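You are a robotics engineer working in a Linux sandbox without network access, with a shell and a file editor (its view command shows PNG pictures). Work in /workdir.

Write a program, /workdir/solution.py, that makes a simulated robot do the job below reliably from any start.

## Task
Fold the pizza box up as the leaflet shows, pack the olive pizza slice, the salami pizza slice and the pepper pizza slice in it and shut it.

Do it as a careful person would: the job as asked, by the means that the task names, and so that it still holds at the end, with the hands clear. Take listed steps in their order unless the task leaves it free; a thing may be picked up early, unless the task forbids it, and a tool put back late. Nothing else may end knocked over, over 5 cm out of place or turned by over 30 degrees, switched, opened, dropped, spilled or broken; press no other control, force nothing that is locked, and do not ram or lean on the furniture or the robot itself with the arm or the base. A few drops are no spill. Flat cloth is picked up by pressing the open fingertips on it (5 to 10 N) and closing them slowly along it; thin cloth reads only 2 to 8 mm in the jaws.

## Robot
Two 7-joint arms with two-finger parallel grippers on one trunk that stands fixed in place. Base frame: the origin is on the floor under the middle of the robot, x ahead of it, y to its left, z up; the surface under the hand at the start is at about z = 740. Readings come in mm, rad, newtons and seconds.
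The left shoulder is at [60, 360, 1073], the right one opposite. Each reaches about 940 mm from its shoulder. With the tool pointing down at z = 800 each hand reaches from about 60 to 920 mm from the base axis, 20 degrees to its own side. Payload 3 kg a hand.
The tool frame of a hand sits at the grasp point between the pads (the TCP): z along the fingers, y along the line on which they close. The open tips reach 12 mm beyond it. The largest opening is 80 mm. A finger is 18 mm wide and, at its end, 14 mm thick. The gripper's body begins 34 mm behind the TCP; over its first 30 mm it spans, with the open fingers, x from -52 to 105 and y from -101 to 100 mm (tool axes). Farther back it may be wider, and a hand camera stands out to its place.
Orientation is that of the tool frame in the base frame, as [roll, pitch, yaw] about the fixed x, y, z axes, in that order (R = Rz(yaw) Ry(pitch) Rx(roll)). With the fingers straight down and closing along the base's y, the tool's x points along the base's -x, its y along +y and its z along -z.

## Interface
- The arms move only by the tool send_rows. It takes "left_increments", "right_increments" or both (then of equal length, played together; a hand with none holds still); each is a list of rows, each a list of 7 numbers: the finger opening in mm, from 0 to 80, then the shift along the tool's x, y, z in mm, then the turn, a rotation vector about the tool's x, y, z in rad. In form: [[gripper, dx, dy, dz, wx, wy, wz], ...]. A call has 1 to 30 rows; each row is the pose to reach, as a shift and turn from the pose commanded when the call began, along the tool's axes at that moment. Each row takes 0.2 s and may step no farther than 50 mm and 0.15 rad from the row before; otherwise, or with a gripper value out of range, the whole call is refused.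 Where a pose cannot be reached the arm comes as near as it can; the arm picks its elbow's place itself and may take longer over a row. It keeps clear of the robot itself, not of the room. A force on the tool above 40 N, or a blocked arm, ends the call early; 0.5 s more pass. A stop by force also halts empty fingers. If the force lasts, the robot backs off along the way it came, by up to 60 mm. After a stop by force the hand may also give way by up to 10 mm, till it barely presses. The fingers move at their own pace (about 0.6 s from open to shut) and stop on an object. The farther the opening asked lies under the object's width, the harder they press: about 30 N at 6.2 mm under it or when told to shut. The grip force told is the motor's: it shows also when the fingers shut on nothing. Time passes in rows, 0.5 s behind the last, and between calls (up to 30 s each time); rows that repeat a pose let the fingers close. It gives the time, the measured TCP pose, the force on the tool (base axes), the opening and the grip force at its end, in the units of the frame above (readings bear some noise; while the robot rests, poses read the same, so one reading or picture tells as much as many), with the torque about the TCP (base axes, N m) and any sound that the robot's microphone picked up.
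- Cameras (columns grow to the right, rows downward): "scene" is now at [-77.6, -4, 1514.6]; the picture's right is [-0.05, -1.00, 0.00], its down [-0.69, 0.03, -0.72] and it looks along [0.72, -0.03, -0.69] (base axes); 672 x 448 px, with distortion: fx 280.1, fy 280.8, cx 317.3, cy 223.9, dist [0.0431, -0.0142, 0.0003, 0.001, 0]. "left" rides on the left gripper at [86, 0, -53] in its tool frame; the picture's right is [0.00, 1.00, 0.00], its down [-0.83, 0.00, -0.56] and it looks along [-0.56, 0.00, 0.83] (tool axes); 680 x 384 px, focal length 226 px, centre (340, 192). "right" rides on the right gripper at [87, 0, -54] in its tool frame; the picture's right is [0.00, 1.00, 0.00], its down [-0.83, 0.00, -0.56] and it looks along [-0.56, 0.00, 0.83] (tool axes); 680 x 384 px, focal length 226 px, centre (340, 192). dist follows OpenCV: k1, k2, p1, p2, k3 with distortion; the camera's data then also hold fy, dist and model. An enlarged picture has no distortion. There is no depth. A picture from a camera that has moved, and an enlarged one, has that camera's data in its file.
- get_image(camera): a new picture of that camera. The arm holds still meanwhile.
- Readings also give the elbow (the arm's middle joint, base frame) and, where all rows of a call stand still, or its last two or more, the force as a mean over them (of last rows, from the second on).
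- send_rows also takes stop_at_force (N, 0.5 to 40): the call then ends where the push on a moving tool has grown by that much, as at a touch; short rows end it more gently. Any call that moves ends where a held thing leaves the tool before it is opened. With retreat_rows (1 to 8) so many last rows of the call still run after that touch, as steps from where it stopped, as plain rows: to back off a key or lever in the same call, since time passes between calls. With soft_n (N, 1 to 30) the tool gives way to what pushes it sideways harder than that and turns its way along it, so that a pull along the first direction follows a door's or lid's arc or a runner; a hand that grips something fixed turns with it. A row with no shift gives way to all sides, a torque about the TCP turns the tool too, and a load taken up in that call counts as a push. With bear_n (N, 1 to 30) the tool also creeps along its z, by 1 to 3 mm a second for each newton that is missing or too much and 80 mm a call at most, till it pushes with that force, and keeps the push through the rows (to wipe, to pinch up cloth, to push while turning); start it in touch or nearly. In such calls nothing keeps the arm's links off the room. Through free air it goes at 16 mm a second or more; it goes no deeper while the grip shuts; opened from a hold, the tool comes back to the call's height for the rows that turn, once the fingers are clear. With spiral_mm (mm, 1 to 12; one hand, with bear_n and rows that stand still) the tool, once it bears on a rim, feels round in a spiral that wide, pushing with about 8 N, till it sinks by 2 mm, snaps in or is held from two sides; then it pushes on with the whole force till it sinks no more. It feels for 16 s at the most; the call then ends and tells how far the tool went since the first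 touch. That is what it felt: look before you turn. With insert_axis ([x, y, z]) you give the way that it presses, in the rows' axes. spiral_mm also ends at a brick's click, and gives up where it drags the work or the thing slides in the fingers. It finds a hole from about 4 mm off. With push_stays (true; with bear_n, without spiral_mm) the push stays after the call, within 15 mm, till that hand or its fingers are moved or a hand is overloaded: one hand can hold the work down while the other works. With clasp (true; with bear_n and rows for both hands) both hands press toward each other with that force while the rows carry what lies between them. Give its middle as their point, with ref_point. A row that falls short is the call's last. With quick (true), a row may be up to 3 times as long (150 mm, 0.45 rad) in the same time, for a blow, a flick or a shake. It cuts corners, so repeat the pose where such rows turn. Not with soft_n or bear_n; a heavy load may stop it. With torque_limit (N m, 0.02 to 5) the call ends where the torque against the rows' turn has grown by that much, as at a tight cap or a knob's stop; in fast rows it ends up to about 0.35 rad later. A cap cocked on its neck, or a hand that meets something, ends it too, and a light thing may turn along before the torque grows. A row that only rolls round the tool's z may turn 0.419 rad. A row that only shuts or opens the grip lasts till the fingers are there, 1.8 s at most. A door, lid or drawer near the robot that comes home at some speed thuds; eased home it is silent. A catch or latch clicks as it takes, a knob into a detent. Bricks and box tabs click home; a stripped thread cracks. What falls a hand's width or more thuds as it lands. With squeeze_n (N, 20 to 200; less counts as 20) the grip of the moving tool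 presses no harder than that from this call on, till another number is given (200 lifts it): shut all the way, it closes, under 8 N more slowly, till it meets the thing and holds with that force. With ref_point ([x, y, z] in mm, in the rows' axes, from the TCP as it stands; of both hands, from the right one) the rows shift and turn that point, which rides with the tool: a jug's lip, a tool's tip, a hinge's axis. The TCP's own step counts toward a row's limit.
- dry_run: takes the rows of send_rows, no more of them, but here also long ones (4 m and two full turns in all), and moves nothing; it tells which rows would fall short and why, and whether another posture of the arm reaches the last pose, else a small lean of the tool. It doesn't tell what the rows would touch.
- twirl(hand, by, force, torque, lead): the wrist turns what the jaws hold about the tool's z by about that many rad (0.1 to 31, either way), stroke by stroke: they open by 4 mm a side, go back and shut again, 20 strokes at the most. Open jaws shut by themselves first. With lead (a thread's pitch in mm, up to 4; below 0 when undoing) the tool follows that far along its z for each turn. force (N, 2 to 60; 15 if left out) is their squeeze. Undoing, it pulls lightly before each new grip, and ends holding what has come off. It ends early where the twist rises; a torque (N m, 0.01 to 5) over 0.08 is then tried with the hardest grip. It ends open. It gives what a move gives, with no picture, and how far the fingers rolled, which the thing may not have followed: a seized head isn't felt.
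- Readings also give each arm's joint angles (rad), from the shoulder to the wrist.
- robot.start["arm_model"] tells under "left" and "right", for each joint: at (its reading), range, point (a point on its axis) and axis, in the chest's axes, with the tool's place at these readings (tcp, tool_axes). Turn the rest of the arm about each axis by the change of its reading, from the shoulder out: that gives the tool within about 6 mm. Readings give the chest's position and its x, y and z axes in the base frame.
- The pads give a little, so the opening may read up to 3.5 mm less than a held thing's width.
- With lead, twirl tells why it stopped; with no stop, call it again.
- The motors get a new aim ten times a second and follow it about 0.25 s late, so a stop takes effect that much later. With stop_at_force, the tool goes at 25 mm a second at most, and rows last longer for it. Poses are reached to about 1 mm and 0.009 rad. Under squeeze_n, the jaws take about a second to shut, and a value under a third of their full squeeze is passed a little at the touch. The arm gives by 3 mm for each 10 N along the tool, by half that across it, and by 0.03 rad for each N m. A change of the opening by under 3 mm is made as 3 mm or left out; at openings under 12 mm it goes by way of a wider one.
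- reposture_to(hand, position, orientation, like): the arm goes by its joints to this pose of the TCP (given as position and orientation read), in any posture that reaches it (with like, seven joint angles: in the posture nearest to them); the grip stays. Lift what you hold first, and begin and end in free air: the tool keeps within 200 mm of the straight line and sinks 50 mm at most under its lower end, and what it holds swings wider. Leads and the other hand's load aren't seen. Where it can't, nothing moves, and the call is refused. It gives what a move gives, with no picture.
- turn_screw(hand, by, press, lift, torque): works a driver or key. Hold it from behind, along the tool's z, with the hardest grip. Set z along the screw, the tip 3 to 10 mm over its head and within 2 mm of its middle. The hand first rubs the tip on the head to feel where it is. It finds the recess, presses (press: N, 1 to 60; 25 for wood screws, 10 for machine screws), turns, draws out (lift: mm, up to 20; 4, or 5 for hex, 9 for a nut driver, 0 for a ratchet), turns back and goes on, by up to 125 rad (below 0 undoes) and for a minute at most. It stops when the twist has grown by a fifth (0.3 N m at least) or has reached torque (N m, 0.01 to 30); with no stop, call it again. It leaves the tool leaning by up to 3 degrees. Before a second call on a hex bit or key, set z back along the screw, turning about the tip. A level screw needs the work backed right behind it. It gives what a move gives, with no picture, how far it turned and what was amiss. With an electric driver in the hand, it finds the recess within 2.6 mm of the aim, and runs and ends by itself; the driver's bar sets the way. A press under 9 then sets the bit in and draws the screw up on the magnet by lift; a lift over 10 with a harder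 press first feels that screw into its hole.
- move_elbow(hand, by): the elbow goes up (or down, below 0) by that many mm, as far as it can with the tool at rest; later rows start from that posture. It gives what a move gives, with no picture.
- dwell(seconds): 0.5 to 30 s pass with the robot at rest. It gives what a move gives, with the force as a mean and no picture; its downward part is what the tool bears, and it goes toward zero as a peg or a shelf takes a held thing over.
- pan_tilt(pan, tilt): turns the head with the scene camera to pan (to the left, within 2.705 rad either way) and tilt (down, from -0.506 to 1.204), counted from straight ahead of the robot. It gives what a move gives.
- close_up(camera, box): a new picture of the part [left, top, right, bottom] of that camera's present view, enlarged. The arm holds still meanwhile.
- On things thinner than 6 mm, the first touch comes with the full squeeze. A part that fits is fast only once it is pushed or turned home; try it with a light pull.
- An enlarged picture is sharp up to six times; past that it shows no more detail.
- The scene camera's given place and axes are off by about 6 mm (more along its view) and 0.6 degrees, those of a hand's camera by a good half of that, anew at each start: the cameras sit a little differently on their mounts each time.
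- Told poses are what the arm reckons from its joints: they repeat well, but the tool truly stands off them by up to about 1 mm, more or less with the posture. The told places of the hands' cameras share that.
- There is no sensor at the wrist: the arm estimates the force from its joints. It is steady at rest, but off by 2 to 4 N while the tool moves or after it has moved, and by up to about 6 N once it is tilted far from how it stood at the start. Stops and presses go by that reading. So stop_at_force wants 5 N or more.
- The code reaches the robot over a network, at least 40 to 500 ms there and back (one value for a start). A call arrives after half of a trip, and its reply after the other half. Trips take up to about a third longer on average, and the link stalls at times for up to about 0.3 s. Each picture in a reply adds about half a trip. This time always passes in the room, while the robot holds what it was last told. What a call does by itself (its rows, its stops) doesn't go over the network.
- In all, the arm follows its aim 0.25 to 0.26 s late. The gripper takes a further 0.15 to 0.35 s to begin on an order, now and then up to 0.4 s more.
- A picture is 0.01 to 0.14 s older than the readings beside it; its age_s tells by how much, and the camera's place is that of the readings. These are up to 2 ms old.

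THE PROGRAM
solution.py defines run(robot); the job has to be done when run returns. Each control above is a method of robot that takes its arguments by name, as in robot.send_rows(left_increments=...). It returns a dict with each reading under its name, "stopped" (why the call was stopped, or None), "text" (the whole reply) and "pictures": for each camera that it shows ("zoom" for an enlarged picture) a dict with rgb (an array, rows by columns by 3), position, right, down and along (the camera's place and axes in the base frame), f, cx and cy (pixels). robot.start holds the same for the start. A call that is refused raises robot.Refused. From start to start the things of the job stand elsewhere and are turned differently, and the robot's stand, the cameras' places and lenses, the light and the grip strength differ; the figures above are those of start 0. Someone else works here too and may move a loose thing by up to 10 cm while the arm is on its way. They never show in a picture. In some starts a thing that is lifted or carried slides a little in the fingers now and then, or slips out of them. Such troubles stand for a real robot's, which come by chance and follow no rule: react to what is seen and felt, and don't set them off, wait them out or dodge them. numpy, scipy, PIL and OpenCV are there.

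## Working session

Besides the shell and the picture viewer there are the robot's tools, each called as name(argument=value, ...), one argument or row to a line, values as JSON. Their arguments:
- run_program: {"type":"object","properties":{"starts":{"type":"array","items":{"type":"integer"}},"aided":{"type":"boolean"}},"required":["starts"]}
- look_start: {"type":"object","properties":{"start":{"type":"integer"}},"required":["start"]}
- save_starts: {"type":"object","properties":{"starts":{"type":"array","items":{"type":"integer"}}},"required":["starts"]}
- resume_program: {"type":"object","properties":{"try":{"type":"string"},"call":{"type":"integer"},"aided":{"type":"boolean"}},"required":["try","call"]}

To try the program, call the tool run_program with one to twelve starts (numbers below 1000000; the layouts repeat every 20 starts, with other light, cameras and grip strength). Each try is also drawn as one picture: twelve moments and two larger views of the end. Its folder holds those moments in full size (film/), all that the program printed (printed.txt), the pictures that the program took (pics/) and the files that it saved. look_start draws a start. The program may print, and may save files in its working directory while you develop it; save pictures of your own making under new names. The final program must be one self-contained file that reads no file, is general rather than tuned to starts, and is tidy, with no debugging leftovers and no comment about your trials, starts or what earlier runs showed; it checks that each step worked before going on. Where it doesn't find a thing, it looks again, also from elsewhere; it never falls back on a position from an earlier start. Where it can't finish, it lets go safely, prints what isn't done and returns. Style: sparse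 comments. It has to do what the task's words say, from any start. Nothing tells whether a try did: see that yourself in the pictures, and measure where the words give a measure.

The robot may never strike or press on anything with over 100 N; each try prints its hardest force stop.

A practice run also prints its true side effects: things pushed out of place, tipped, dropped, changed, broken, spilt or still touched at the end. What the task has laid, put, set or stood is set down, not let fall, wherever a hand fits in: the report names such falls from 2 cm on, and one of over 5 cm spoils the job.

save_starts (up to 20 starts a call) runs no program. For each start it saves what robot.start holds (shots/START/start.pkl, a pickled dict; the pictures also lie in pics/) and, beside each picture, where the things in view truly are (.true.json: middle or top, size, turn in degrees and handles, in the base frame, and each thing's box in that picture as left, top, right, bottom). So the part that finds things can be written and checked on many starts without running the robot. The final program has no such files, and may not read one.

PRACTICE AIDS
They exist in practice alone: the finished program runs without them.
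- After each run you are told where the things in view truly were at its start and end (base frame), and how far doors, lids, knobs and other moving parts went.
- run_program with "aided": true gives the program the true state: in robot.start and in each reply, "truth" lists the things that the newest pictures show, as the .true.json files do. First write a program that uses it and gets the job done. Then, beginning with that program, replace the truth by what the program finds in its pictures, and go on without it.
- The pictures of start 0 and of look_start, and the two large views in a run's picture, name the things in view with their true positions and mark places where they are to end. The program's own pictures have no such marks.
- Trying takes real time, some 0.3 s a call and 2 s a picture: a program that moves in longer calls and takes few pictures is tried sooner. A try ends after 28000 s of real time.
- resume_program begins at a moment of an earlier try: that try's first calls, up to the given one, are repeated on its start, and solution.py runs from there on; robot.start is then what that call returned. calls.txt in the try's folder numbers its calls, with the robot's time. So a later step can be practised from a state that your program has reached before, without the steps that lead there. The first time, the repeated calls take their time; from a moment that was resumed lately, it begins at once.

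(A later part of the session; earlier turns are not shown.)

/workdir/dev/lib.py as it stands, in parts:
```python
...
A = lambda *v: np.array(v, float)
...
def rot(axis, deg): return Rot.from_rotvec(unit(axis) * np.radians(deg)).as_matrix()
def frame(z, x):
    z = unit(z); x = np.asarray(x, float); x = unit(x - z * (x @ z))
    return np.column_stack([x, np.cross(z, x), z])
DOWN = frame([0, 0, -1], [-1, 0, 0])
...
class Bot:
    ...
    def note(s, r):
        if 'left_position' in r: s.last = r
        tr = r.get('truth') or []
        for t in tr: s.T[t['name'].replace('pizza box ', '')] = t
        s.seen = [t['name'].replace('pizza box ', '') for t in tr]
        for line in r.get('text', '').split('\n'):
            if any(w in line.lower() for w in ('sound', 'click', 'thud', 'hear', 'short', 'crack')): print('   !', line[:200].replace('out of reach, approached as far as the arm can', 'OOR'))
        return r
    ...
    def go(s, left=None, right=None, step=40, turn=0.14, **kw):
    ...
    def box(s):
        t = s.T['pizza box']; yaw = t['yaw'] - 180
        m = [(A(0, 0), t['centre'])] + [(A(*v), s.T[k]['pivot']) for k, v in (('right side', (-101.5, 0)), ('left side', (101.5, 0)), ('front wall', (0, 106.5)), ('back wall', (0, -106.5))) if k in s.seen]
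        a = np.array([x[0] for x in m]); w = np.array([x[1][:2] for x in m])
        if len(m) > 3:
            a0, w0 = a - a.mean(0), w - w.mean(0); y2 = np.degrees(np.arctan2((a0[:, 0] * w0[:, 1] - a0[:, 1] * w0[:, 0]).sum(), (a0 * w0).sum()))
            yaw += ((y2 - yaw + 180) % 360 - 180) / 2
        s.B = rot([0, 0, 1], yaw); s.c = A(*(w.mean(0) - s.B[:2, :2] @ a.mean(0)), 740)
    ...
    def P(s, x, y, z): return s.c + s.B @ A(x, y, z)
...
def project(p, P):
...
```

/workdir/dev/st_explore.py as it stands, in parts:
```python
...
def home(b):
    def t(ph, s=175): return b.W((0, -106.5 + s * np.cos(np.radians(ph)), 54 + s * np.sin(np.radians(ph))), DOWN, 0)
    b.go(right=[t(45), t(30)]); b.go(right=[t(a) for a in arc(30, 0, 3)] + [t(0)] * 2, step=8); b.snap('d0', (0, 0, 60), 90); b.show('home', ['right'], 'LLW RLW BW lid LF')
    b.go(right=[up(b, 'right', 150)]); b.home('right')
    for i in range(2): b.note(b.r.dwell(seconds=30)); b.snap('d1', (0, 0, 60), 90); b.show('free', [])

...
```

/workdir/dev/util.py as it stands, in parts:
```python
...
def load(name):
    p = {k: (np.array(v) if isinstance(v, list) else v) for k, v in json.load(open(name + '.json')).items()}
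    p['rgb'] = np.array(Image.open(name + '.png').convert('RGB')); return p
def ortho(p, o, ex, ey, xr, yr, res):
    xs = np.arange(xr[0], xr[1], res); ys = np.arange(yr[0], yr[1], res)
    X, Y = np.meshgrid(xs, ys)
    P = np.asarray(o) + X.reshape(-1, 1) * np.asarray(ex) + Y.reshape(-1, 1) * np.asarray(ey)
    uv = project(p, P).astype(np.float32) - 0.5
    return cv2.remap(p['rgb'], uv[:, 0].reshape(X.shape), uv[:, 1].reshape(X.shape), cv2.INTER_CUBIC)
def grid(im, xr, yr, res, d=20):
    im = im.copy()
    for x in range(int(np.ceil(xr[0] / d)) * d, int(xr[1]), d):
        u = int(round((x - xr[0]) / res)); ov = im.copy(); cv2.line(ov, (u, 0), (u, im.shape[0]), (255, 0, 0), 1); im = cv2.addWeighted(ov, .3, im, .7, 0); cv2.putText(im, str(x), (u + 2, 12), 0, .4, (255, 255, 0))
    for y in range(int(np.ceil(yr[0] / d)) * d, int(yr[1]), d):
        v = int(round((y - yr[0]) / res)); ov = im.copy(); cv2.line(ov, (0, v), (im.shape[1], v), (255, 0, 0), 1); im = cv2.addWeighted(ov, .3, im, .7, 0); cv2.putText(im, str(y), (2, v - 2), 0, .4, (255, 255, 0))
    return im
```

View /workdir/start0/pics/000_scene.png

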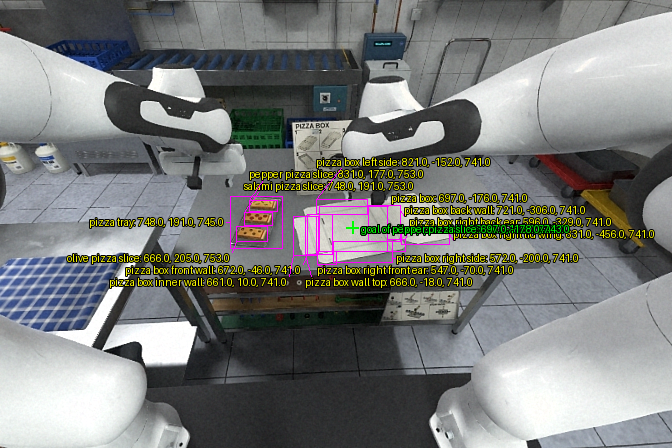

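```bash
cd /workdir && cat dev/main.py dev/mk.sh dev/kin.py dev/mont.py; nproc; free -g; python3 -c "import scipy, cv2, numpy; print(scipy.__version__, cv2.__version__, numpy.__version__)"; python3 - <<'P'
import pickle, json, numpy as np
np.set_printoptions(precision=2, suppress=True, linewidth=200)
for n in range(20):
    s=pickle.load(open(f'shots/{n}/start.pkl','rb'))
    p=s['pictures']['scene']
    t=json.load(open(f'shots/{n}/pics/000_scene.true.json'))['things']
    d={x['name']:x for x in t}
    b=d['pizza box']
    print(n, np.round(p['position']), round(p['f']), s['head pan, tilt'], np.round(s['left_position']), np.round(s['right_position']), b['centre'], b['yaw'], s['chest position'], round(s['pictures']['left']['f']))
print([k for k in s if k!='text'])
print({k:v for k,v in p.items() if k!='rgb'})
for x in t: print(x)
P
```

```text
def run(robot):
    b = Bot(robot); todo = STAGES
    if RESUME:
        b.restore(f'/workdir/runs/{RESUME[0]}/ck_{RESUME[1]}.pkl')
    for f in todo:
        try: globals()[f](b)
        except RuntimeError as e: print('ABORT', f, e, b.last['left_joint angles'], b.last['right_joint angles']); b.pic('scene', 'abort'); return
        b.ck(f)
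#!/bin/bash
cat /workdir/dev/lib.py "$@" > /workdir/solution.py; python3 -m py_compile /workdir/solution.py
import pickle
exec(open('/workdir/dev/util.py').read())
AM = pickle.load(open('/workdir/shots/0/start.pkl', 'rb'))['arm_model']
def fk(h, q):
    m = AM[h]; R = np.eye(3); t = np.zeros(3); P = []; Ax = []
    for p, a, q0, qi in zip(m['point'], m['axis'], m['at'], q):
        p = np.array(p); a = unit(a); P.append(R @ p + t); Ax.append(R @ a)
        Q = Rot.from_rotvec(a * (qi - q0)).as_matrix()
        t = R @ (p - Q @ p) + t; R = R @ Q
    o = A(0, 0, 1073)
    return R @ np.array(m['tcp']) + t + o, R @ np.array(m['tool_axes']).T, np.array(P) + o, np.array(Ax)
def ik(h, p, R, q=None, it=120):
    m = AM[h]; lim = np.array(m['range']); q = np.array(m['at'] if q is None else q); q0 = np.array(m['at'])
    for i in range(it):
        p1, R1, P, Ax = fk(h, q)
        e = np.r_[(p - p1) / 300, Rot.from_matrix(R @ R1.T).as_rotvec()]
        J = np.vstack([np.cross(Ax, p1 - P).T / 300, Ax.T])
        Ji = J.T @ np.linalg.inv(J @ J.T + 1e-3 * np.eye(6))
        g = (np.clip(lim[:, 0] + .35 - q, 0, 9) - np.clip(q - lim[:, 1] + .35, 0, 9)) + .02 * (q0 - q) * (i < it - 20)
        dq = Ji @ e + (np.eye(7) - Ji @ J) @ g * (i < it - 10)
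        q = np.clip(q + dq * min(1, .2 / (np.abs(dq).max() + 1e-9)), lim[:, 0], lim[:, 1])
    p1, R1, P, Ax = fk(h, q)
    return q, np.linalg.norm(p - p1), np.linalg.norm(Rot.from_matrix(R @ R1.T).as_rotvec()), P
import sys, glob
from PIL import Image
run = sorted(glob.glob('/workdir/runs/*'))[-1] if sys.argv[1] == '-' else glob.glob('/workdir/runs/' + sys.argv[1] + '*')[0]
ims = [Image.open(f'{run}/{n}.png').convert('RGB') for n in sys.argv[2:]]
c = 1 if len(ims) == 1 else 2 if len(ims) <= 4 else 3
w = {1: 900, 2: 600, 3: 448}[c]; h = w * 2 // 3
m = Image.new('RGB', (c * w, -(-len(ims) // c) * h))
for i, im in enumerate(ims):
    k = min(w / im.width, h / im.height); m.paste(im.resize((int(im.width * k), int(im.height * k)), Image.LANCZOS), (i % c * w, i // c * h))
m.save('/workdir/m.png')
2
               total        used        free      shared  buff/cache   available
Mem:               3           0           3           0           0           3
Swap:              0           0           0
1.16.1 4.12.0 2.3.5
0 [ -78.   -4. 1515.] 280 [-0.045, 0.766] [ 563.  255. 1061.] [ 498. -161. 1054.] [697.0, -176.0, 741.0] -169.0 [0.0, -0.1, 1073.2] 226
1 [ -77.   -1. 1516.] 355 [-0.012, 0.752] [ 535.  324. 1044.] [ 613. -160. 1054.] [719.0, -122.0, 741.0] -176.0 [0.0, -0.0, 1073.0] 226
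2 [ -80.    5. 1510.] 290 [0.058, 0.819] [518. 420. 976.] [ 610. -163. 1060.] [661.0, -41.0, 741.0] 162.0 [0.2, 0.2, 1072.8] 226
3 [ -82.   19. 1511.] 271 [0.229, 0.81] [ 454.  314. 1013.] [ 527. -117.  987.] [677.0, 12.0, 741.0] 164.0 [0.0, 0.1, 1073.0] 226
4 [ -79.    8. 1513.] 293 [0.098, 0.78] [ 293.  709. 1027.] [ 578. -146. 1017.] [702.0, -37.0, 741.0] 172.0 [-0.1, 0.1, 1073.1] 226
5 [ -79.    6. 1513.] 306 [0.065, 0.785] [ 465.  314. 1002.] [ 550. -114. 1003.] [653.0, 34.0, 741.0] -174.0 [-0.0, -0.1, 1072.8] 226
6 [ -80.    8. 1510.] 281 [0.091, 0.815] [ 603.  281. 1062.] [ 560. -209.  994.] [692.0, -152.0, 741.0] 162.0 [0.1, 0.1, 1072.9] 226
7 [ -78.    4. 1514.] 301 [0.049, 0.775] [ 542.  285. 1066.] [ 550. -229. 1064.] [659.0, -110.0, 741.0] -162.0 [-0.1, 0.1, 1072.9] 226
8 [ -80.   11. 1512.] 268 [0.131, 0.791] [ 498.  256. 1059.] [ 646. -225.  977.] [622.0, -98.0, 741.0] -180.0 [-0.1, -0.1, 1072.9] 226
9 [ -78.   -4. 1513.] 328 [-0.054, 0.78] [ 497.  285. 1049.] [ 602. -294. 1024.] [663.0, -140.0, 741.0] 162.0 [0.1, 0.3, 1073.1] 226
10 [ -79.   10. 1513.] 313 [0.113, 0.789] [ 507.  365. 1036.] [ 620. -152.  976.] [692.0, -29.0, 741.0] 165.0 [-0.1, -0.1, 1073.0] 226
11 [ -79.    1. 1512.] 281 [0.009, 0.791] [ 560.  306. 1052.] [ 634. -224. 1046.] [711.0, -108.0, 741.0] 179.0 [0.0, 0.0, 1073.0] 226
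12 [ -79.   -5. 1512.] 304 [-0.061, 0.796] [ 504.  201. 1026.] [ 613. -309. 1000.] [678.0, -199.0, 741.0] 171.0 [-0.0, 0.1, 1072.9] 226
13 [ -78.    7. 1514.] 294 [0.082, 0.768] [ 504.  264. 1032.] [ 521. -124. 1008.] [705.0, -113.0, 741.0] 173.0 [-0.2, -0.0, 1072.9] 226
14 [ -80.    5. 1510.] 263 [0.059, 0.817] [527. 388. 987.] [ 640. -137. 1023.] [655.0, -6.0, 741.0] 171.0 [0.1, -0.1, 1073.0] 226
15 [ -78.   10. 1515.] 300 [0.119, 0.757] [ 545.  374. 1010.] [ 532. -161.  976.] [637.0, -25.0, 741.0] 180.0 [-0.1, -0.0, 1073.0] 226
16 [ -80.   20. 1515.] 348 [0.234, 0.763] [ 495.  399. 1080.] [ 518. -100. 1051.] [724.0, -25.0, 741.0] -178.0 [-0.0, 0.0, 1073.1] 226
17 [ -82.   21. 1512.] 336 [0.253, 0.792] [564. 374. 985.] [512. -63. 977.] [706.0, 4.0, 741.0] -175.0 [-0.1, -0.0, 1073.1] 226
18 [ -81.  -33. 1520.] 276 [-0.382, 0.707] [ 596.  282. 1004.] [ 572. -251. 1010.] [661.0, -192.0, 741.0] -180.0 [0.0, 0.1, 1073.0] 226
19 [ -84.  -18. 1507.] 261 [-0.215, 0.85] [ 477.  383. 1003.] [ 682. -136. 1039.] [646.0, -117.0, 741.0] 171.0 [-0.1, 0.0, 1072.9] 226
['stopped', 'time_s', 'left_position', 'left_orientation', 'left_ft_force', 'left_wrist_torque', 'left_finger_gap', 'left_finger_force', 'left_joint angles', 'left_elbow', 'right_position', 'right_orientation', 'right_ft_force', 'right_wrist_torque', 'right_finger_gap', 'right_finger_force', 'right_joint angles', 'right_elbow', 'chest position', 'chest axes', 'head pan, tilt', 'pictures', 'arm_model']
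{'position': array([ -83.9,  -17.5, 1507.4]), 'right': array([-0.21, -0.98,  0.  ]), 'down': array([-0.73,  0.16, -0.66]), 'along': array([ 0.64, -0.14, -0.75]), 'f': 261.4, 'cx': 317.3, 'cy': 223.9, 'fy': 262.1, 'dist': array([ 0.04, -0.01,  0.  ,  0.  ,  0.  ]), 'model': 'radial', 'age_s': 0.042}
{'name': 'pizza box', 'centre': [646.0, -117.0, 741.0], 'size': [203.0, 213.0, 3.0], 'yaw': 171.0, 'tilt': 0, 'foot_top_z': [740.0, 743.0], 'box': [277, 196, 333, 235]}
{'name': 'olive pizza slice', 'centre': [773.0, 328.0, 753.0], 'size': [104.0, 48.0, 17.0], 'yaw': 120.0, 'tilt': 0, 'foot_top_z': [744.0, 761.0], 'box': [176, 198, 206, 218]}
{'name': 'pizza box inside', 'top': [646.0, -118.0, 743.0], 'size': [176.0, 176.0], 'yaw': 171.0}
{'name': 'salami pizza slice', 'centre': [703.0, 282.0, 753.0], 'size': [104.0, 48.0, 17.0], 'yaw': 123.0, 'tilt': 0, 'foot_top_z': [744.0, 761.0], 'box': [187, 208, 217, 229]}
{'name': 'pepper pizza slice', 'centre': [633.0, 235.0, 753.0], 'size': [104.0, 48.0, 17.0], 'yaw': 126.0, 'tilt': 0, 'foot_top_z': [744.0, 761.0], 'box': [198, 218, 229, 241]}
{'name': 'pizza box left side', 'centre': [771.0, -137.0, 741.0], 'moves': 'turns', 'axis': [-0.16, -0.99, 0.0], 'pivot': [746.0, -133.0, 741.0], 'now': 0.0, 'shut_open': [90.0, 0.0], 'box': [280, 188, 328, 198]}
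{'name': 'pizza box back wall', 'centre': [624.0, -247.0, 741.0], 'moves': 'turns', 'axis': [-0.99, 0.16, 0.0], 'pivot': [629.0, -222.0, 741.0], 'now': -0.0, 'shut_open': [90.0, 0.0], 'box': [329, 196, 347, 233]}
{'name': 'pizza box left back ear', 'centre': [750.0, -267.0, 741.0], 'handles': [[736.0, -287.0, 741.0]], 'moves': 'turns', 'axis': [-0.99, 0.16, 0.0], 'pivot': [755.0, -239.0, 741.0], 'now': 0.0, 'shut_open': [90.0, 0.0], 'box': [327, 188, 341, 196]}
{'name': 'pizza box front wall', 'centre': [667.0, 14.0, 741.0], 'moves': 'turns', 'axis': [0.99, -0.16, 0.0], 'pivot': [663.0, -11.0, 741.0], 'now': -0.0, 'shut_open': [90.0, 0.0], 'box': [263, 198, 279, 236]}
{'name': 'pizza box right side', 'centre': [520.0, -96.0, 741.0], 'moves': 'turns', 'axis': [0.16, 0.99, 0.0], 'pivot': [546.0, -100.0, 741.0], 'now': -0.0, 'shut_open': [90.0, 0.0], 'box': [277, 233, 334, 246]}
{'name': 'pizza box left front ear', 'centre': [793.0, -7.0, 741.0], 'handles': [[786.0, 17.0, 741.0]], 'moves': 'turns', 'axis': [0.99, -0.16, 0.0], 'pivot': [789.0, -36.0, 741.0], 'now': -0.0, 'shut_open': [90.0, 0.0], 'box': [266, 191, 280, 198]}
{'name': 'pizza box wall top', 'centre': [672.0, 42.0, 741.0], 'moves': 'turns', 'axis': [0.99, -0.16, 0.0], 'pivot': [671.0, 39.0, 741.0], 'now': -0.0, 'shut_open': [90.0, 0.0], 'box': [261, 199, 267, 236]}
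{'name': 'pizza tray', 'centre': [703.0, 282.0, 745.0], 'size': [135.0, 280.0, 10.0], 'yaw': 123.0, 'tilt': 0, 'foot_top_z': [740.0, 750.0], 'box': [170, 195, 236, 249]}
{'name': 'pizza box right back ear', 'centre': [499.0, -226.0, 741.0], 'handles': [[500.0, -248.0, 741.0]], 'moves': 'turns', 'axis': [-0.99, 0.16, 0.0], 'pivot': [503.0, -198.0, 741.0], 'now': 0.0, 'shut_open': [90.0, 0.0], 'box': [332, 232, 349, 243]}
{'name': 'pizza box inner wall', 'centre': [677.0, 70.0, 741.0], 'handles': [[679.0, 87.0, 741.0]], 'moves': 'turns', 'axis': [0.99, -0.16, 0.0], 'pivot': [673.0, 46.0, 741.0], 'now': 0.0, 'shut_open': [90.0, 0.0], 'box': [249, 199, 265, 236]}
{'name': 'pizza box right front ear', 'centre': [542.0, 35.0, 741.0], 'handles': [[550.0, 56.0, 741.0]], 'moves': 'turns', 'axis': [0.99, -0.16, 0.0], 'pivot': [537.0, 6.0, 741.0], 'now': -0.0, 'shut_open': [90.0, 0.0], 'box': [261, 235, 278, 246]}
```

```bash
cd /workdir && ls runs | tail -50 | tr '\n' ' '; ls runs/047*/ runs/047*/pics | head -60; cat runs/047*/pics/*zoom*.json | head -c 900; du -sh runs; df -h . | tail -1
```

```text
002_start9 003_start15 004_start15 005_start15 006_start15 007_start15 008_start15 009_start15 010_start15 011_start15 012_start15 013_start15 014_start15 015_start15 016_start15 017_start15 018_start15 019_start15 020_start15 021_start15 022_start15 023_start15 024_start15 025_start15 026_start15 027_start15 028_start15 029_start15 030_start15 031_start15 032_start15 033_start15 034_start15 035_start15 036_start15 037_start15 038_start15 039_start15 040_start15 041_start15 042_start15 043_start15 044_start15 045_start15 046_start15 047_start15 runs/047_start15/:
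c5.json
c5.png
c6.json
c6.png
calls.txt
ck_home.pkl
ck_rel.pkl
d0.json
d0.png
d1.json
d1.png
film
film.png
pics
printed.txt
solution.py

runs/047_start15/pics:
269_zoom.json
269_zoom.png
271_zoom.json
271_zoom.png
276_zoom.json
276_zoom.png
280_zoom.json
280_zoom.png
285_zoom.json
285_zoom.png
288_zoom.json
288_zoom.png
{"position": [-77.9, 10.3, 1515.3], "right": [0.1181, -0.993, 0.0], "down": [-0.6827, -0.0812, -0.7262], "along": [0.7211, 0.0857, -0.6875], "f": 924.2, "cx": 197.8, "cy": 187.0, "age_s": 0.021}{"position": [-77.9, 10.3, 1515.3], "right": [0.118, -0.993, 0.0], "down": [-0.6827, -0.0811, -0.7262], "along": [0.7211, 0.0857, -0.6875], "f": 1015.9, "cx": 180.4, "cy": 205.1, "age_s": 0.036}{"position": [-77.9, 10.3, 1515.3], "right": [0.1181, -0.993, 0.0], "down": [-0.6827, -0.0812, -0.7262], "along": [0.7211, 0.0857, -0.6875], "f": 1015.9, "cx": 180.4, "cy": 205.1, "age_s": 0.031}{"position": [-77.9, 10.3, 1515.3], "right": [0.1181, -0.993, 0.0], "down": [-0.6827, -0.0812, -0.7262], "along": [0.7211, 0.0857, -0.6875], "f": 1125.5, "cx": 166.8, "cy": 208.7, "age_s": 0.041}{"position": [-77.9, 10.3, 1515.3], "right": [0.1181, -0.993, 0.0], "down": [-0.6827, -0.0812, -0.7262], "along": [0.7211,537M	runs
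/dev/vda        252G  2.0G   80G   3% /
```

```bash
cd /workdir && cat > dev/cal0.py <<'E'
import pickle
def run(robot):
    b = Bot(robot); rec = []
    def shot(cam, box=None):
        r = b.note(robot.close_up(camera=cam, box=box) if box else robot.get_image(camera=cam))
        p = r['pictures']['zoom' if box else cam]
        rec.append(dict(cam=cam, pic=p, truth=r.get('truth'), read={k: v for k, v in r.items() if k.startswith(('left', 'right'))})); return p
    b.note(robot.pan_tilt(pan=0.0, tilt=0.78))
    b.home('left', (480, 330, 1060)); b.home('right', (480, -420, 1060))
    p = shot('scene'); c = A(*b.T['pizza box']['centre']); b.box()
    uv = project(p, [b.P(x, y, 0) for x in (-170, 170) for y in (-420, 235)])
    shot('scene', [int(v) for v in (*uv.min(0), *uv.max(0))])
    uv = project(p, [(x, y, 740) for x in (440, 600) for y in (-350, 250)])
    shot('scene', [int(v) for v in (*uv.min(0), *uv.max(0))])
    t = A(*b.T['pizza tray']['centre']); uv = project(p, [t + A(x, y, 0) for x in (-170, 170) for y in (-170, 170)])
    shot('scene', [int(v) for v in (*uv.min(0), *uv.max(0))])
    m = b.P(0, -90, 0)
    b.go(left=[(m + A(-60, 260, 220), frame([0, 0, -1], [-.3, 1, 0]), 80)], right=[(m + A(-60, -260, 220), frame([0, 0, -1], [-.3, -1, 0]), 80)])
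    shot('left'); shot('right')
    b.go(left=[(m + A(-110, 170, 220), DOWN, 80)], right=[(m + A(-110, -170, 220), DOWN, 80)])
    shot('left'); shot('right')
    b.go(left=[(A(min(t[0], 760) - 80, t[1], 900), DOWN, 80)], right=[((480, -420, 1060), DOWN, 80)]); shot('left')
    pickle.dump(dict(rec=rec, start={k: v for k, v in robot.start.items() if k != 'pictures'}), open('rec.pkl', 'wb'))
E
dev/mk.sh dev/cal0.py
```

```text
(no output)
```

run_program(
  starts=[0,9,16,18],
  aided=true,
)

```text
start 0: the program ran to its end; ended at 17 s after 15 calls; force stops 0; side effects: none; picture: runs/048_start0/film.png
truly, at the start (base frame, mm): pizza box middle [697.0, -176.0, 741.0], turned -169.0 degrees; olive pizza slice middle [666.0, 205.0, 753.0], turned -103.0 degrees; pizza box inside top [697.0, -178.0, 743.0], turned -169.0 degrees; salami pizza slice middle [748.0, 191.0, 753.0], turned -100.0 degrees; pepper pizza slice middle [831.0, 177.0, 753.0], turned -97.0 degrees; pizza box right side middle [572.0, -200.0, 741.0], turned to 0.0 degrees (shut 90.0, open 0.0); pizza box right front ear middle [547.0, -70.0, 741.0], turned to -0.0 degrees (shut 90.0, open 0.0); pizza box right back ear middle [596.0, -329.0, 741.0], turned to 0.0 degrees (shut 90.0, open 0.0); pizza tray middle [748.0, 191.0, 745.0], turned -100.0 degrees; pizza box front wall middle [672.0, -46.0, 741.0], turned to -0.0 degrees (shut 90.0, open 0.0); pizza box wall top middle [666.0, -18.0, 741.0], turned to -0.0 degrees (shut 90.0, open 0.0); pizza box inner wall middle [661.0, 10.0, 741.0], turned to 0.0 degrees (shut 90.0, open 0.0); pizza box back wall middle [721.0, -306.0, 741.0], turned to -0.0 degrees (shut 90.0, open 0.0); pizza box right lid wing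 middle [631.0, -456.0, 741.0], turned to 0.0 degrees (shut 90.0, open 0.0); pizza box left side middle [821.0, -152.0, 741.0], turned to 0.0 degrees (shut 90.0, open 0.0)
truly, at the end (base frame, mm): pizza box middle [697.0, -176.0, 741.0], turned -169.0 degrees; olive pizza slice middle [666.0, 205.0, 753.0], turned -103.0 degrees; pizza box inside top [697.0, -178.0, 743.0], turned -169.0 degrees; salami pizza slice middle [748.0, 191.0, 753.0], turned -100.0 degrees; pepper pizza slice middle [831.0, 177.0, 753.0], turned -97.0 degrees; pizza tray middle [748.0, 191.0, 745.0], turned -100.0 degrees; pizza box inner wall middle [661.0, 10.0, 741.0], turned to 0.0 degrees (shut 90.0, open 0.0); pizza box wall top middle [666.0, -18.0, 741.0], turned to -0.0 degrees (shut 90.0, open 0.0); pizza box front wall middle [672.0, -46.0, 741.0], turned to -0.0 degrees (shut 90.0, open 0.0); pizza box left front ear middle [796.0, -22.0, 741.0], turned to -0.0 degrees (shut 90.0, open 0.0); pizza box right front ear middle [547.0, -70.0, 741.0], turned to -0.0 degrees (shut 90.0, open 0.0); pizza box right back ear middle [596.0, -329.0, 741.0], turned to 0.0 degrees (shut 90.0, open 0.0); pizza box right lid wing middle [631.0, -456.0, 741.0], turned to 0.0 degrees (shut 90.0, open 0.0); pizza box right side middle [572.0, -200.0, 741.0], turned to 0.0 degrees (shut 90.0, open 0.0); pizza box left side middle [821.0, -152.0, 741.0], turned to 0.0 degrees (shut 90.0, open 0.0); pizza box lid middle [745.0, -431.0, 741.0], turned to 0.0 degrees (shut 90.0, open 0.0)
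truly, parts that move: pizza box right side turns from 90 (shut) to 0 (open) degrees: 0 at the start, 0 to 0 on the way, 0 at the end; pizza box right front ear turns from 90 (shut) to 0 (open) degrees: -0 at the start, -0 to -0 on the way, -0 at the end; pizza box right back ear turns from 90 (shut) to 0 (open) degrees: 0 at the start, 0 to 0 on the way, 0 at the end; pizza box front wall turns from 90 (shut) to 0 (open) degrees: -0 at the start, -0 to -0 on the way, -0 at the end; pizza box wall top turns from 90 (shut) to 0 (open) degrees: -0 at the start, -0 to -0 on the way, -0 at the end; pizza box inner wall turns from 90 (shut) to 0 (open) degrees: 0 at the start, 0 to 0 on the way, 0 at the end; pizza box back wall turns from 90 (shut) to 0 (open) degrees: -0 at the start, -0 to -0 on the way, -0 at the end; pizza box right lid wing turns from 90 (shut) to 0 (open) degrees: 0 at the start, 0 to 0 on the way, 0 at the end

start 9: the program ran to its end; ended at 19 s after 15 calls; force stops 0; side effects: none; picture: runs/048_start9/film.png
truly, at the start (base frame, mm): pizza box middle [663.0, -140.0, 741.0], turned 162.0 degrees; olive pizza slice middle [806.0, 185.0, 753.0], turned 94.0 degrees; pizza box inside top [662.0, -142.0, 743.0], turned 162.0 degrees; salami pizza slice middle [723.0, 176.0, 753.0], turned 97.0 degrees; pepper pizza slice middle [639.0, 166.0, 753.0], turned 100.0 degrees; pizza box back wall middle [623.0, -266.0, 741.0], turned to -0.0 degrees (shut 90.0, open 0.0); pizza box lid middle [585.0, -388.0, 741.0], turned to 0.0 degrees (shut 90.0, open 0.0); pizza box right back ear middle [502.0, -228.0, 741.0], turned to 0.0 degrees (shut 90.0, open 0.0); pizza box left back ear middle [744.0, -304.0, 741.0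], turned to 0.0 degrees (shut 90.0, open 0.0); pizza box right lid wing middle [472.0, -356.0, 741.0], turned to 0.0 degrees (shut 90.0, open 0.0); pizza box left lid wing middle [695.0, -426.0, 741.0], turned to 0.0 degrees (shut 90.0, open 0.0); pizza box right side middle [541.0, -102.0, 741.0], turned to 0.0 degrees (shut 90.0, open 0.0); pizza box left side middle [784.0, -179.0, 741.0], turned to 0.0 degrees (shut 90.0, open 0.0); pizza box lid flap middle [548.0, -504.0, 741.0], turned to 0.0 degrees (shut 90.0, open 0.0); pizza tray middle [723.0, 176.0, 745.0], turned 97.0 degrees; pizza box front wall middle [702.0, -14.0, 741.0], turned to -0.0 degrees (shut 90.0, open 0.0)
truly, at the end (base frame, mm): pizza box middle [663.0, -140.0, 741.0], turned 162.0 degrees; olive pizza slice middle [806.0, 185.0, 753.0], turned 94.0 degrees; pizza box inside top [662.0, -142.0, 743.0], turned 162.0 degrees; salami pizza slice middle [723.0, 176.0, 753.0], turned 97.0 degrees; pepper pizza slice middle [639.0, 166.0, 753.0], turned 100.0 degrees; pizza tray middle [723.0, 176.0, 745.0], turned 97.0 degrees; pizza box inner wall middle [720.0, 40.0, 741.0], turned to 0.0 degrees (shut 90.0, open 0.0); pizza box right front ear middle [581.0, 24.0, 741.0], turned to -0.0 degrees (shut 90.0, open 0.0); pizza box wall top middle [711.0, 13.0, 741.0], turned to -0.0 degrees (shut 90.0, open 0.0); pizza box front wall middle [702.0, -14.0, 741.0], turned to -0.0 degrees (shut 90.0, open 0.0); pizza box right lid wing middle [472.0, -356.0, 741.0], turned to 0.0 degrees (shut 90.0, open 0.0); pizza box left front ear middle [824.0, -52.0, 741.0], turned to -0.0 degrees (shut 90.0, open 0.0); pizza box right side middle [541.0, -102.0, 741.0], turned to 0.0 degrees (shut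 90.0, open 0.0); pizza box lid flap middle [548.0, -504.0, 741.0], turned to 0.0 degrees (shut 90.0, open 0.0); pizza box lid middle [585.0, -388.0, 741.0], turned to 0.0 degrees (shut 90.0, open 0.0); pizza box right back ear middle [502.0, -228.0, 741.0], turned to 0.0 degrees (shut 90.0, open 0.0)
truly, parts that move: pizza box back wall turns from 90 (shut) to 0 (open) degrees: -0 at the start, -0 to -0 on the way, -0 at the end; pizza box lid turns from 90 (shut) to 0 (open) degrees: 0 at the start, 0 to 0 on the way, 0 at the end; pizza box right back ear turns from 90 (shut) to 0 (open) degrees: 0 at the start, 0 to 0 on the way, 0 at the end; pizza box left back ear turns from 90 (shut) to 0 (open) degrees: 0 at the start, 0 to 0 on the way, 0 at the end; pizza box right lid wing turns from 90 (shut) to 0 (open) degrees: 0 at the start, 0 to 0 on the way, 0 at the end; pizza box left lid wing turns from 90 (shut) to 0 (open) degrees: 0 at the start, 0 to 0 on the way, 0 at the end; pizza box right side turns from 90 (shut) to 0 (open) degrees: 0 at the start, 0 to 0 on the way, 0 at the end; pizza box left side turns from 90 (shut) to 0 (open) degrees: 0 at the start, 0 to 0 on the way, 0 at the end

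start 16: the program ran to its end; ended at 20 s after 15 calls; force stops 0; side effects: none; picture: runs/048_start16/film.png
truly, at the start (base frame, mm): pizza box middle [724.0, -25.0, 741.0], turned -178.0 degrees; olive pizza slice middle [699.0, 365.0, 753.0], turned -129.0 degrees; pizza box inside top [724.0, -26.0, 743.0], turned -178.0 degrees; salami pizza slice middle [768.0, 316.0, 753.0], turned -126.0 degrees; pepper pizza slice middle [836.0, 267.0, 753.0], turned -123.0 degrees; pizza box right back ear middle [603.0, -162.0, 741.0], turned to 0.0 degrees (shut 90.0, open 0.0); pizza box right side middle [597.0, -30.0, 741.0], turned to 0.0 degrees (shut 90.0, open 0.0); pizza box right front ear middle [592.0, 102.0, 741.0], turned to -0.0 degrees (shut 90.0, open 0.0); pizza box right lid wing middle [618.0, -292.0, 741.0], turned to 0.0 degrees (shut 90.0, open 0.0); pizza box back wall middle [730.0, -157.0, 741.0], turned to -0.0 degrees (shut 90.0, open 0.0); pizza box lid middle [735.0, -284.0, 741.0], turned to 0.0 degrees (shut 90.0, open 0.0); pizza box front wall middle [719.0, 107.0, 741.0], turned to -0.0 degrees (shut 90.0, open 0.0); pizza box wall top middle [718.0, 136.0, 741.0], turned to -0.0 degrees (shut 90.0, open 0.0); pizza tray middle [768.0, 316.0, 745.0], turned -126.0 degrees
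truly, at the end (base frame, mm): pizza box middle [724.0, -25.0, 741.0], turned -178.0 degrees; olive pizza slice middle [699.0, 365.0, 753.0], turned -129.0 degrees; pizza box inside top [724.0, -26.0, 743.0], turned -178.0 degrees; salami pizza slice middle [768.0, 316.0, 753.0], turned -126.0 degrees; pepper pizza slice middle [836.0, 267.0, 753.0], turned -123.0 degrees; pizza tray middle [768.0, 316.0, 745.0], turned -126.0 degrees; pizza box inner wall middle [717.0, 165.0, 741.0], turned to 0.0 degrees (shut 90.0, open 0.0); pizza box wall top middle [718.0, 136.0, 741.0], turned to -0.0 degrees (shut 90.0, open 0.0); pizza box front wall middle [719.0, 107.0, 741.0], turned to -0.0 degrees (shut 90.0, open 0.0); pizza box right front ear middle [592.0, 102.0, 741.0], turned to -0.0 degrees (shut 90.0, open 0.0); pizza box left front ear middle [846.0, 113.0, 741.0], turned to -0.0 degrees (shut 90.0, open 0.0); pizza box right lid wing middle [618.0, -292.0, 741.0], turned to 0.0 degrees (shut 90.0, open 0.0); pizza box right side middle [597.0, -30.0, 741.0], turned to 0.0 degrees (shut 90.0, open 0.0); pizza box left side middle [851.0, -20.0, 741.0], turned to 0.0 degrees (shut 90.0, open 0.0); pizza box lid flap middle [740.0, -406.0, 741.0], turned to 0.0 degrees (shut 90.0, open 0.0); pizza box right back ear middle [603.0, -162.0, 741.0], turned to 0.0 degrees (shut 90.0, open 0.0)
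truly, parts that move: pizza box right back ear turns from 90 (shut) to 0 (open) degrees: 0 at the start, 0 to 0 on the way, 0 at the end; pizza box right side turns from 90 (shut) to 0 (open) degrees: 0 at the start, 0 to 0 on the way, 0 at the end; pizza box right front ear turns from 90 (shut) to 0 (open) degrees: -0 at the start, -0 to -0 on the way, -0 at the end; pizza box right lid wing turns from 90 (shut) to 0 (open) degrees: 0 at the start, 0 to 0 on the way, 0 at the end; pizza box back wall turns from 90 (shut) to 0 (open) degrees: -0 at the start, -0 to -0 on the way, -0 at the end; pizza box lid turns from 90 (shut) to 0 (open) degrees: 0 at the start, 0 to 0 on the way, 0 at the end; pizza box front wall turns from 90 (shut) to 0 (open) degrees: -0 at the start, -0 to -0 on the way, -0 at the end; pizza box wall top turns from 90 (shut) to 0 (open) degrees: -0 at the start, -0 to -0 on the way, -0 at the end

start 18: the program ran to its end; ended at 13 s after 15 calls; force stops 0; side effects: none; picture: runs/048_start18/film.png
truly, at the start (base frame, mm): pizza box middle [661.0, -192.0, 741.0], turned -180.0 degrees; olive pizza slice middle [841.0, 194.0, 753.0], turned 99.0 degrees; pizza box inside top [661.0, -194.0, 743.0], turned -180.0 degrees; salami pizza slice middle [759.0, 176.0, 753.0], turned 102.0 degrees; pepper pizza slice middle [677.0, 158.0, 753.0], turned 105.0 degrees; pizza box right side middle [533.0, -192.0, 741.0], turned to 0.0 degrees (shut 90.0, open 0.0); pizza box right back ear middle [534.0, -324.0, 741.0], turned to 0.0 degrees (shut 90.0, open 0.0); pizza box back wall middle [661.0, -325.0, 741.0], turned to -0.0 degrees (shut 90.0, open 0.0); pizza tray middle [759.0, 176.0, 745.0], turned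 102.0 degrees; pizza box right front ear middle [533.0, -60.0, 741.0], turned to -0.0 degrees (shut 90.0, open 0.0); pizza box right lid wing middle [543.0, -455.0, 741.0], turned to 0.0 degrees (shut 90.0, open 0.0); pizza box front wall middle [660.0, -60.0, 741.0], turned to -0.0 degrees (shut 90.0, open 0.0); pizza box lid middle [661.0, -452.0, 741.0], turned to 0.0 degrees (shut 90.0, open 0.0); pizza box left side middle [788.0, -192.0, 741.0], turned to 0.0 degrees (shut 90.0, open 0.0); pizza box left back ear middle [788.0, -324.0, 741.0], turned to 0.0 degrees (shut 90.0, open 0.0); pizza box wall top middle [660.0, -31.0, 741.0], turned to -0.0 degrees (shut 90.0, open 0.0)
truly, at the end (base frame, mm): pizza box middle [661.0, -192.0, 741.0], turned -180.0 degrees; olive pizza slice middle [841.0, 194.0, 753.0], turned 99.0 degrees; pizza box inside top [661.0, -194.0, 743.0], turned -180.0 degrees; salami pizza slice middle [759.0, 176.0, 753.0], turned 102.0 degrees; pepper pizza slice middle [677.0, 158.0, 753.0], turned 105.0 degrees; pizza tray middle [759.0, 176.0, 745.0], turned 102.0 degrees; pizza box inner wall middle [660.0, -3.0, 741.0], turned to 0.0 degrees (shut 90.0, open 0.0); pizza box wall top middle [660.0, -31.0, 741.0], turned to -0.0 degrees (shut 90.0, open 0.0); pizza box front wall middle [660.0, -60.0, 741.0], turned to -0.0 degrees (shut 90.0, open 0.0); pizza box left front ear middle [788.0, -60.0, 741.0], turned to -0.0 degrees (shut 90.0, open 0.0); pizza box right front ear middle [533.0, -60.0, 741.0], turned to -0.0 degrees (shut 90.0, open 0.0); pizza box right lid wing middle [543.0, -455.0, 741.0], turned to 0.0 degrees (shut 90.0, open 0.0); pizza box right back ear middle [534.0, -324.0, 741.0], turned to 0.0 degrees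 (shut 90.0, open 0.0); pizza box lid middle [661.0, -452.0, 741.0], turned to 0.0 degrees (shut 90.0, open 0.0); pizza box back wall middle [661.0, -325.0, 741.0], turned to -0.0 degrees (shut 90.0, open 0.0); pizza box right side middle [533.0, -192.0, 741.0], turned to 0.0 degrees (shut 90.0, open 0.0)
truly, parts that move: pizza box right side turns from 90 (shut) to 0 (open) degrees: 0 at the start, 0 to 0 on the way, 0 at the end; pizza box right back ear turns from 90 (shut) to 0 (open) degrees: 0 at the start, 0 to 0 on the way, 0 at the end; pizza box back wall turns from 90 (shut) to 0 (open) degrees: -0 at the start, -0 to -0 on the way, -0 at the end; pizza box right front ear turns from 90 (shut) to 0 (open) degrees: -0 at the start, -0 to -0 on the way, -0 at the end; pizza box right lid wing turns from 90 (shut) to 0 (open) degrees: 0 at the start, 0 to 0 on the way, 0 at the end; pizza box front wall turns from 90 (shut) to 0 (open) degrees: -0 at the start, -0 to -0 on the way, -0 at the end; pizza box lid turns from 90 (shut) to 0 (open) degrees: 0 at the start, 0 to 0 on the way, 0 at the end; pizza box left side turns from 90 (shut) to 0 (open) degrees: 0 at the start, 0 to 0 on the way, 0 at the end
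```

```bash
cd /workdir && python3 - <<'P'
import pickle, numpy as np
from PIL import Image
for n in (0,18):
    rec=pickle.load(open(f'runs/048_start{n}/rec.pkl','rb'))['rec']
    m=Image.new('RGB',(1360,1150))
    print([r['pic']['rgb'].shape for r in rec], [r['pic']['f'] for r in rec])
    for i,k in enumerate((1,2,4,5,6,8)):
        im=Image.fromarray(rec[k]['pic']['rgb']); im.thumbnail((680,383)); m.paste(im,(i%2*680,i//2*383))
    m.save(f'm{n}.png')
P
```

```text
[(448, 672, 3), (448, 672, 3), (448, 672, 3), (448, 672, 3), (384, 680, 3), (384, 680, 3), (384, 680, 3), (384, 680, 3), (384, 680, 3)] [280.1, 998.9, 1017.6, 1969.3, 226.3, 226.3, 226.3, 226.3, 226.3]
[(448, 672, 3), (448, 672, 3), (448, 672, 3), (448, 672, 3), (384, 680, 3), (384, 680, 3), (384, 680, 3), (384, 680, 3), (384, 680, 3)] [275.9, 971.3, 1018.4, 2001.4, 226.3, 226.3, 226.3, 226.3, 226.3]
```

View /workdir/m18.png

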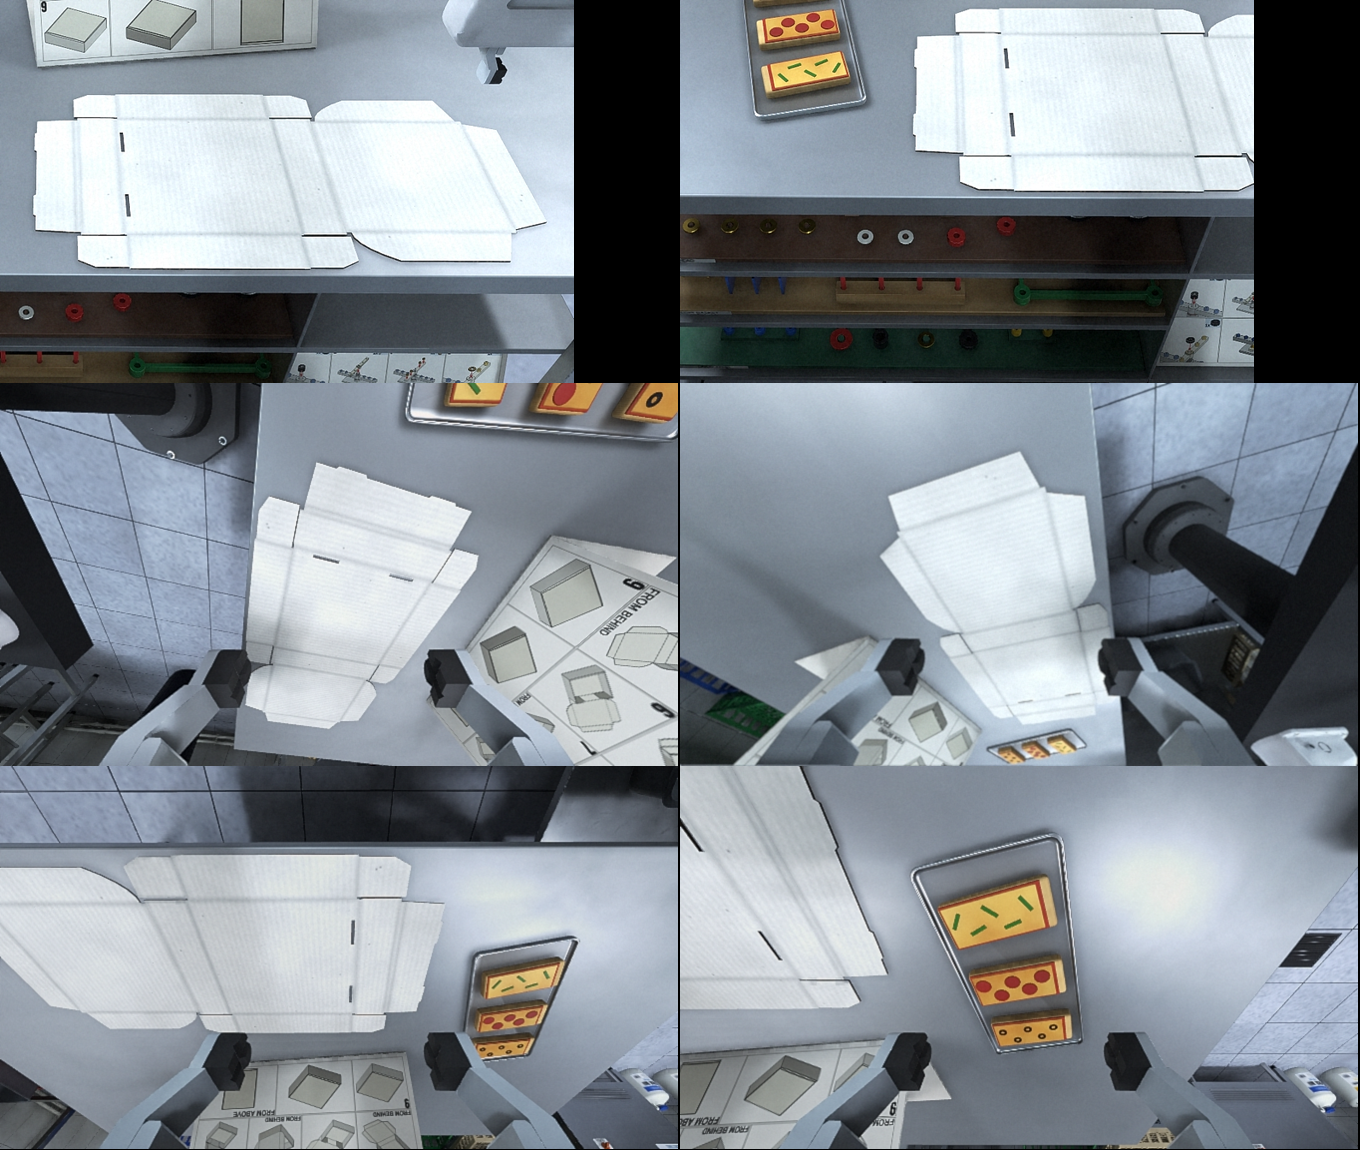

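```bash
cd /workdir && python3 - <<'P'
import pickle
exec(open('dev/util.py').read())
rec=pickle.load(open(f'runs/048_start16/rec.pkl','rb'))['rec']
t={x['name']:x for x in rec[0]['truth']}['pizza box']
B=rot([0,0,1],t['yaw']-180); c=A(*t['centre'][:2],743)
ims=[]
for k in (1,6):
    im=ortho(rec[k]['pic'],c,B[:,1],B[:,0],(-420,240),(-170,170),0.5)
    ims.append(grid(im,(-420,240),(-170,170),0.5))
Image.fromarray(np.vstack(ims)).save('m.png')
P
```

```text
(no output)
```

View /workdir/m.png

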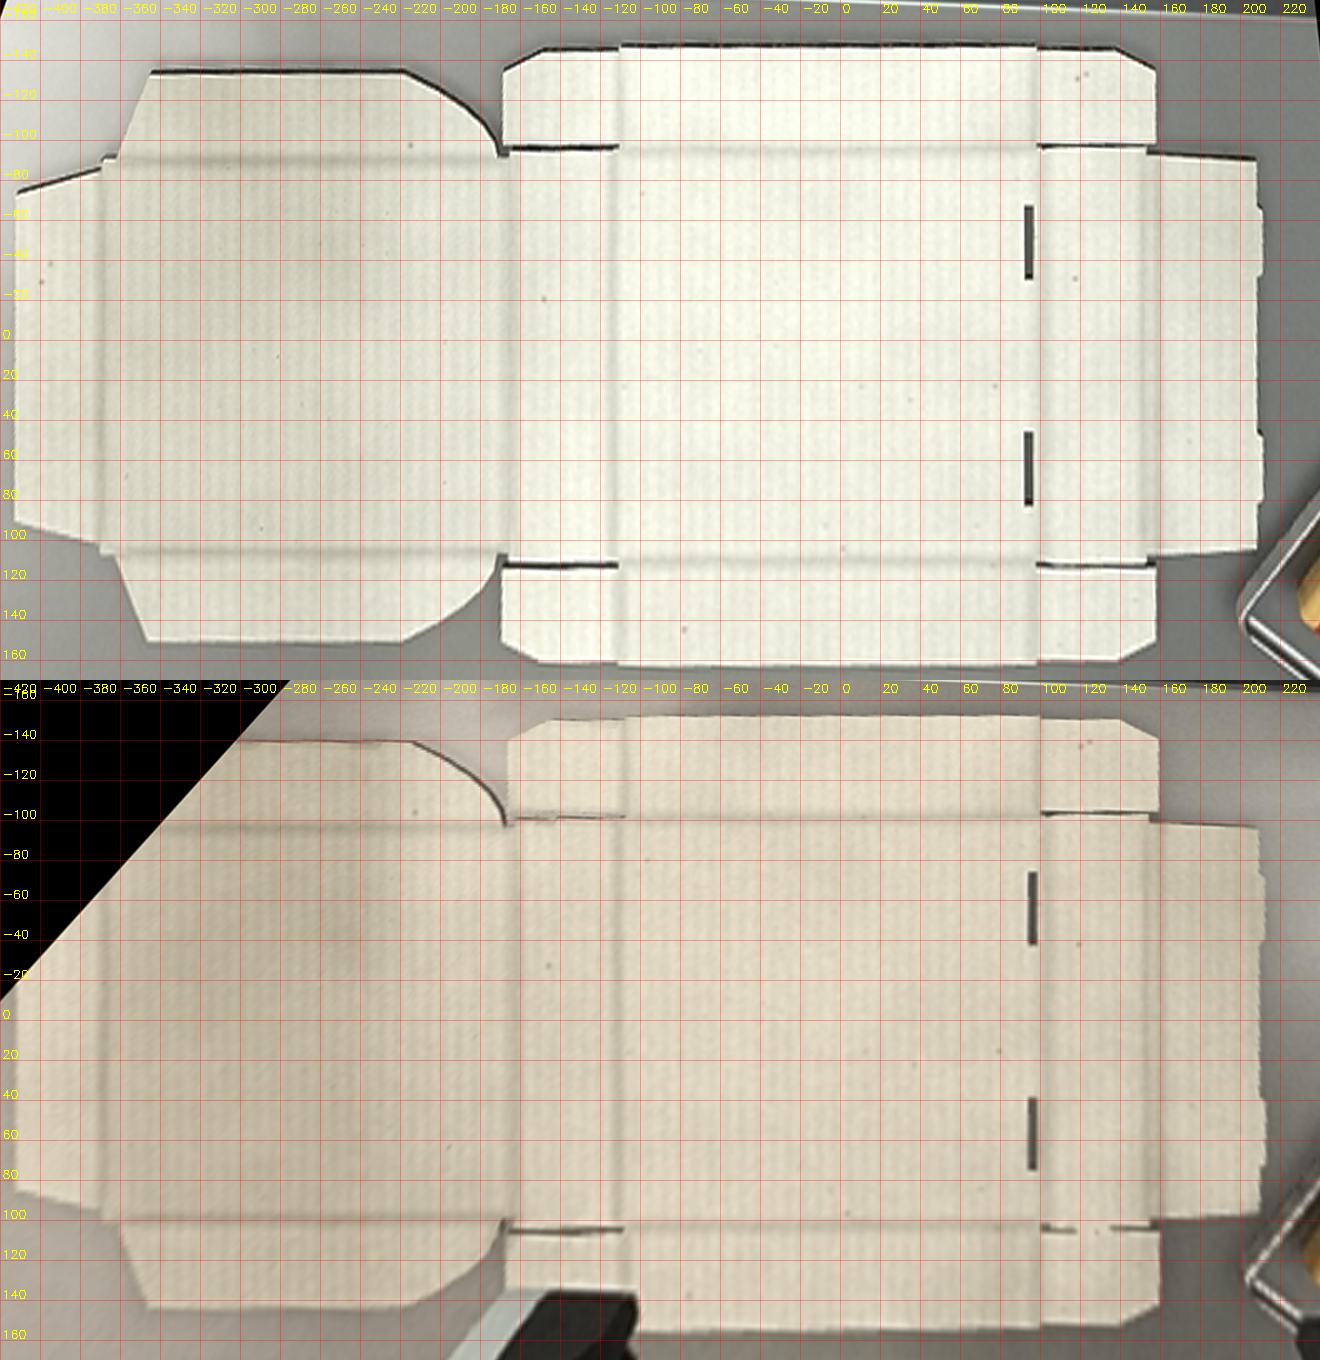

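```bash
cd /workdir && python3 - <<'P'
from PIL import Image
import glob
fs=['018_start15/b4','020_start15/c0','021_start15/g3','039_start15/u-1','040_start15/n2','041_start15/w2','042_start15/p','047_start15/c6','047_start15/d1']
m=Image.new('RGB',(1500,1000))
import os
for i,f in enumerate(fs):
    if not os.path.exists(f'runs/{f}.png'):
        c=sorted(glob.glob('runs/0[1-4]*/'+f.split('/')[1]+'.png')); print(f,c); 
        if not c: continue
        f=c[-1][5:-4]
    m.paste(Image.open(f'runs/{f}.png').resize((500,333),Image.LANCZOS),(i%3*500,i//3*333))
m.save('m.png')
P
```

```text
018_start15/b4 ['runs/015_start15/b4.png', 'runs/016_start15/b4.png', 'runs/019_start15/b4.png', 'runs/020_start15/b4.png']
041_start15/w2 ['runs/039_start15/w2.png', 'runs/040_start15/w2.png']
```

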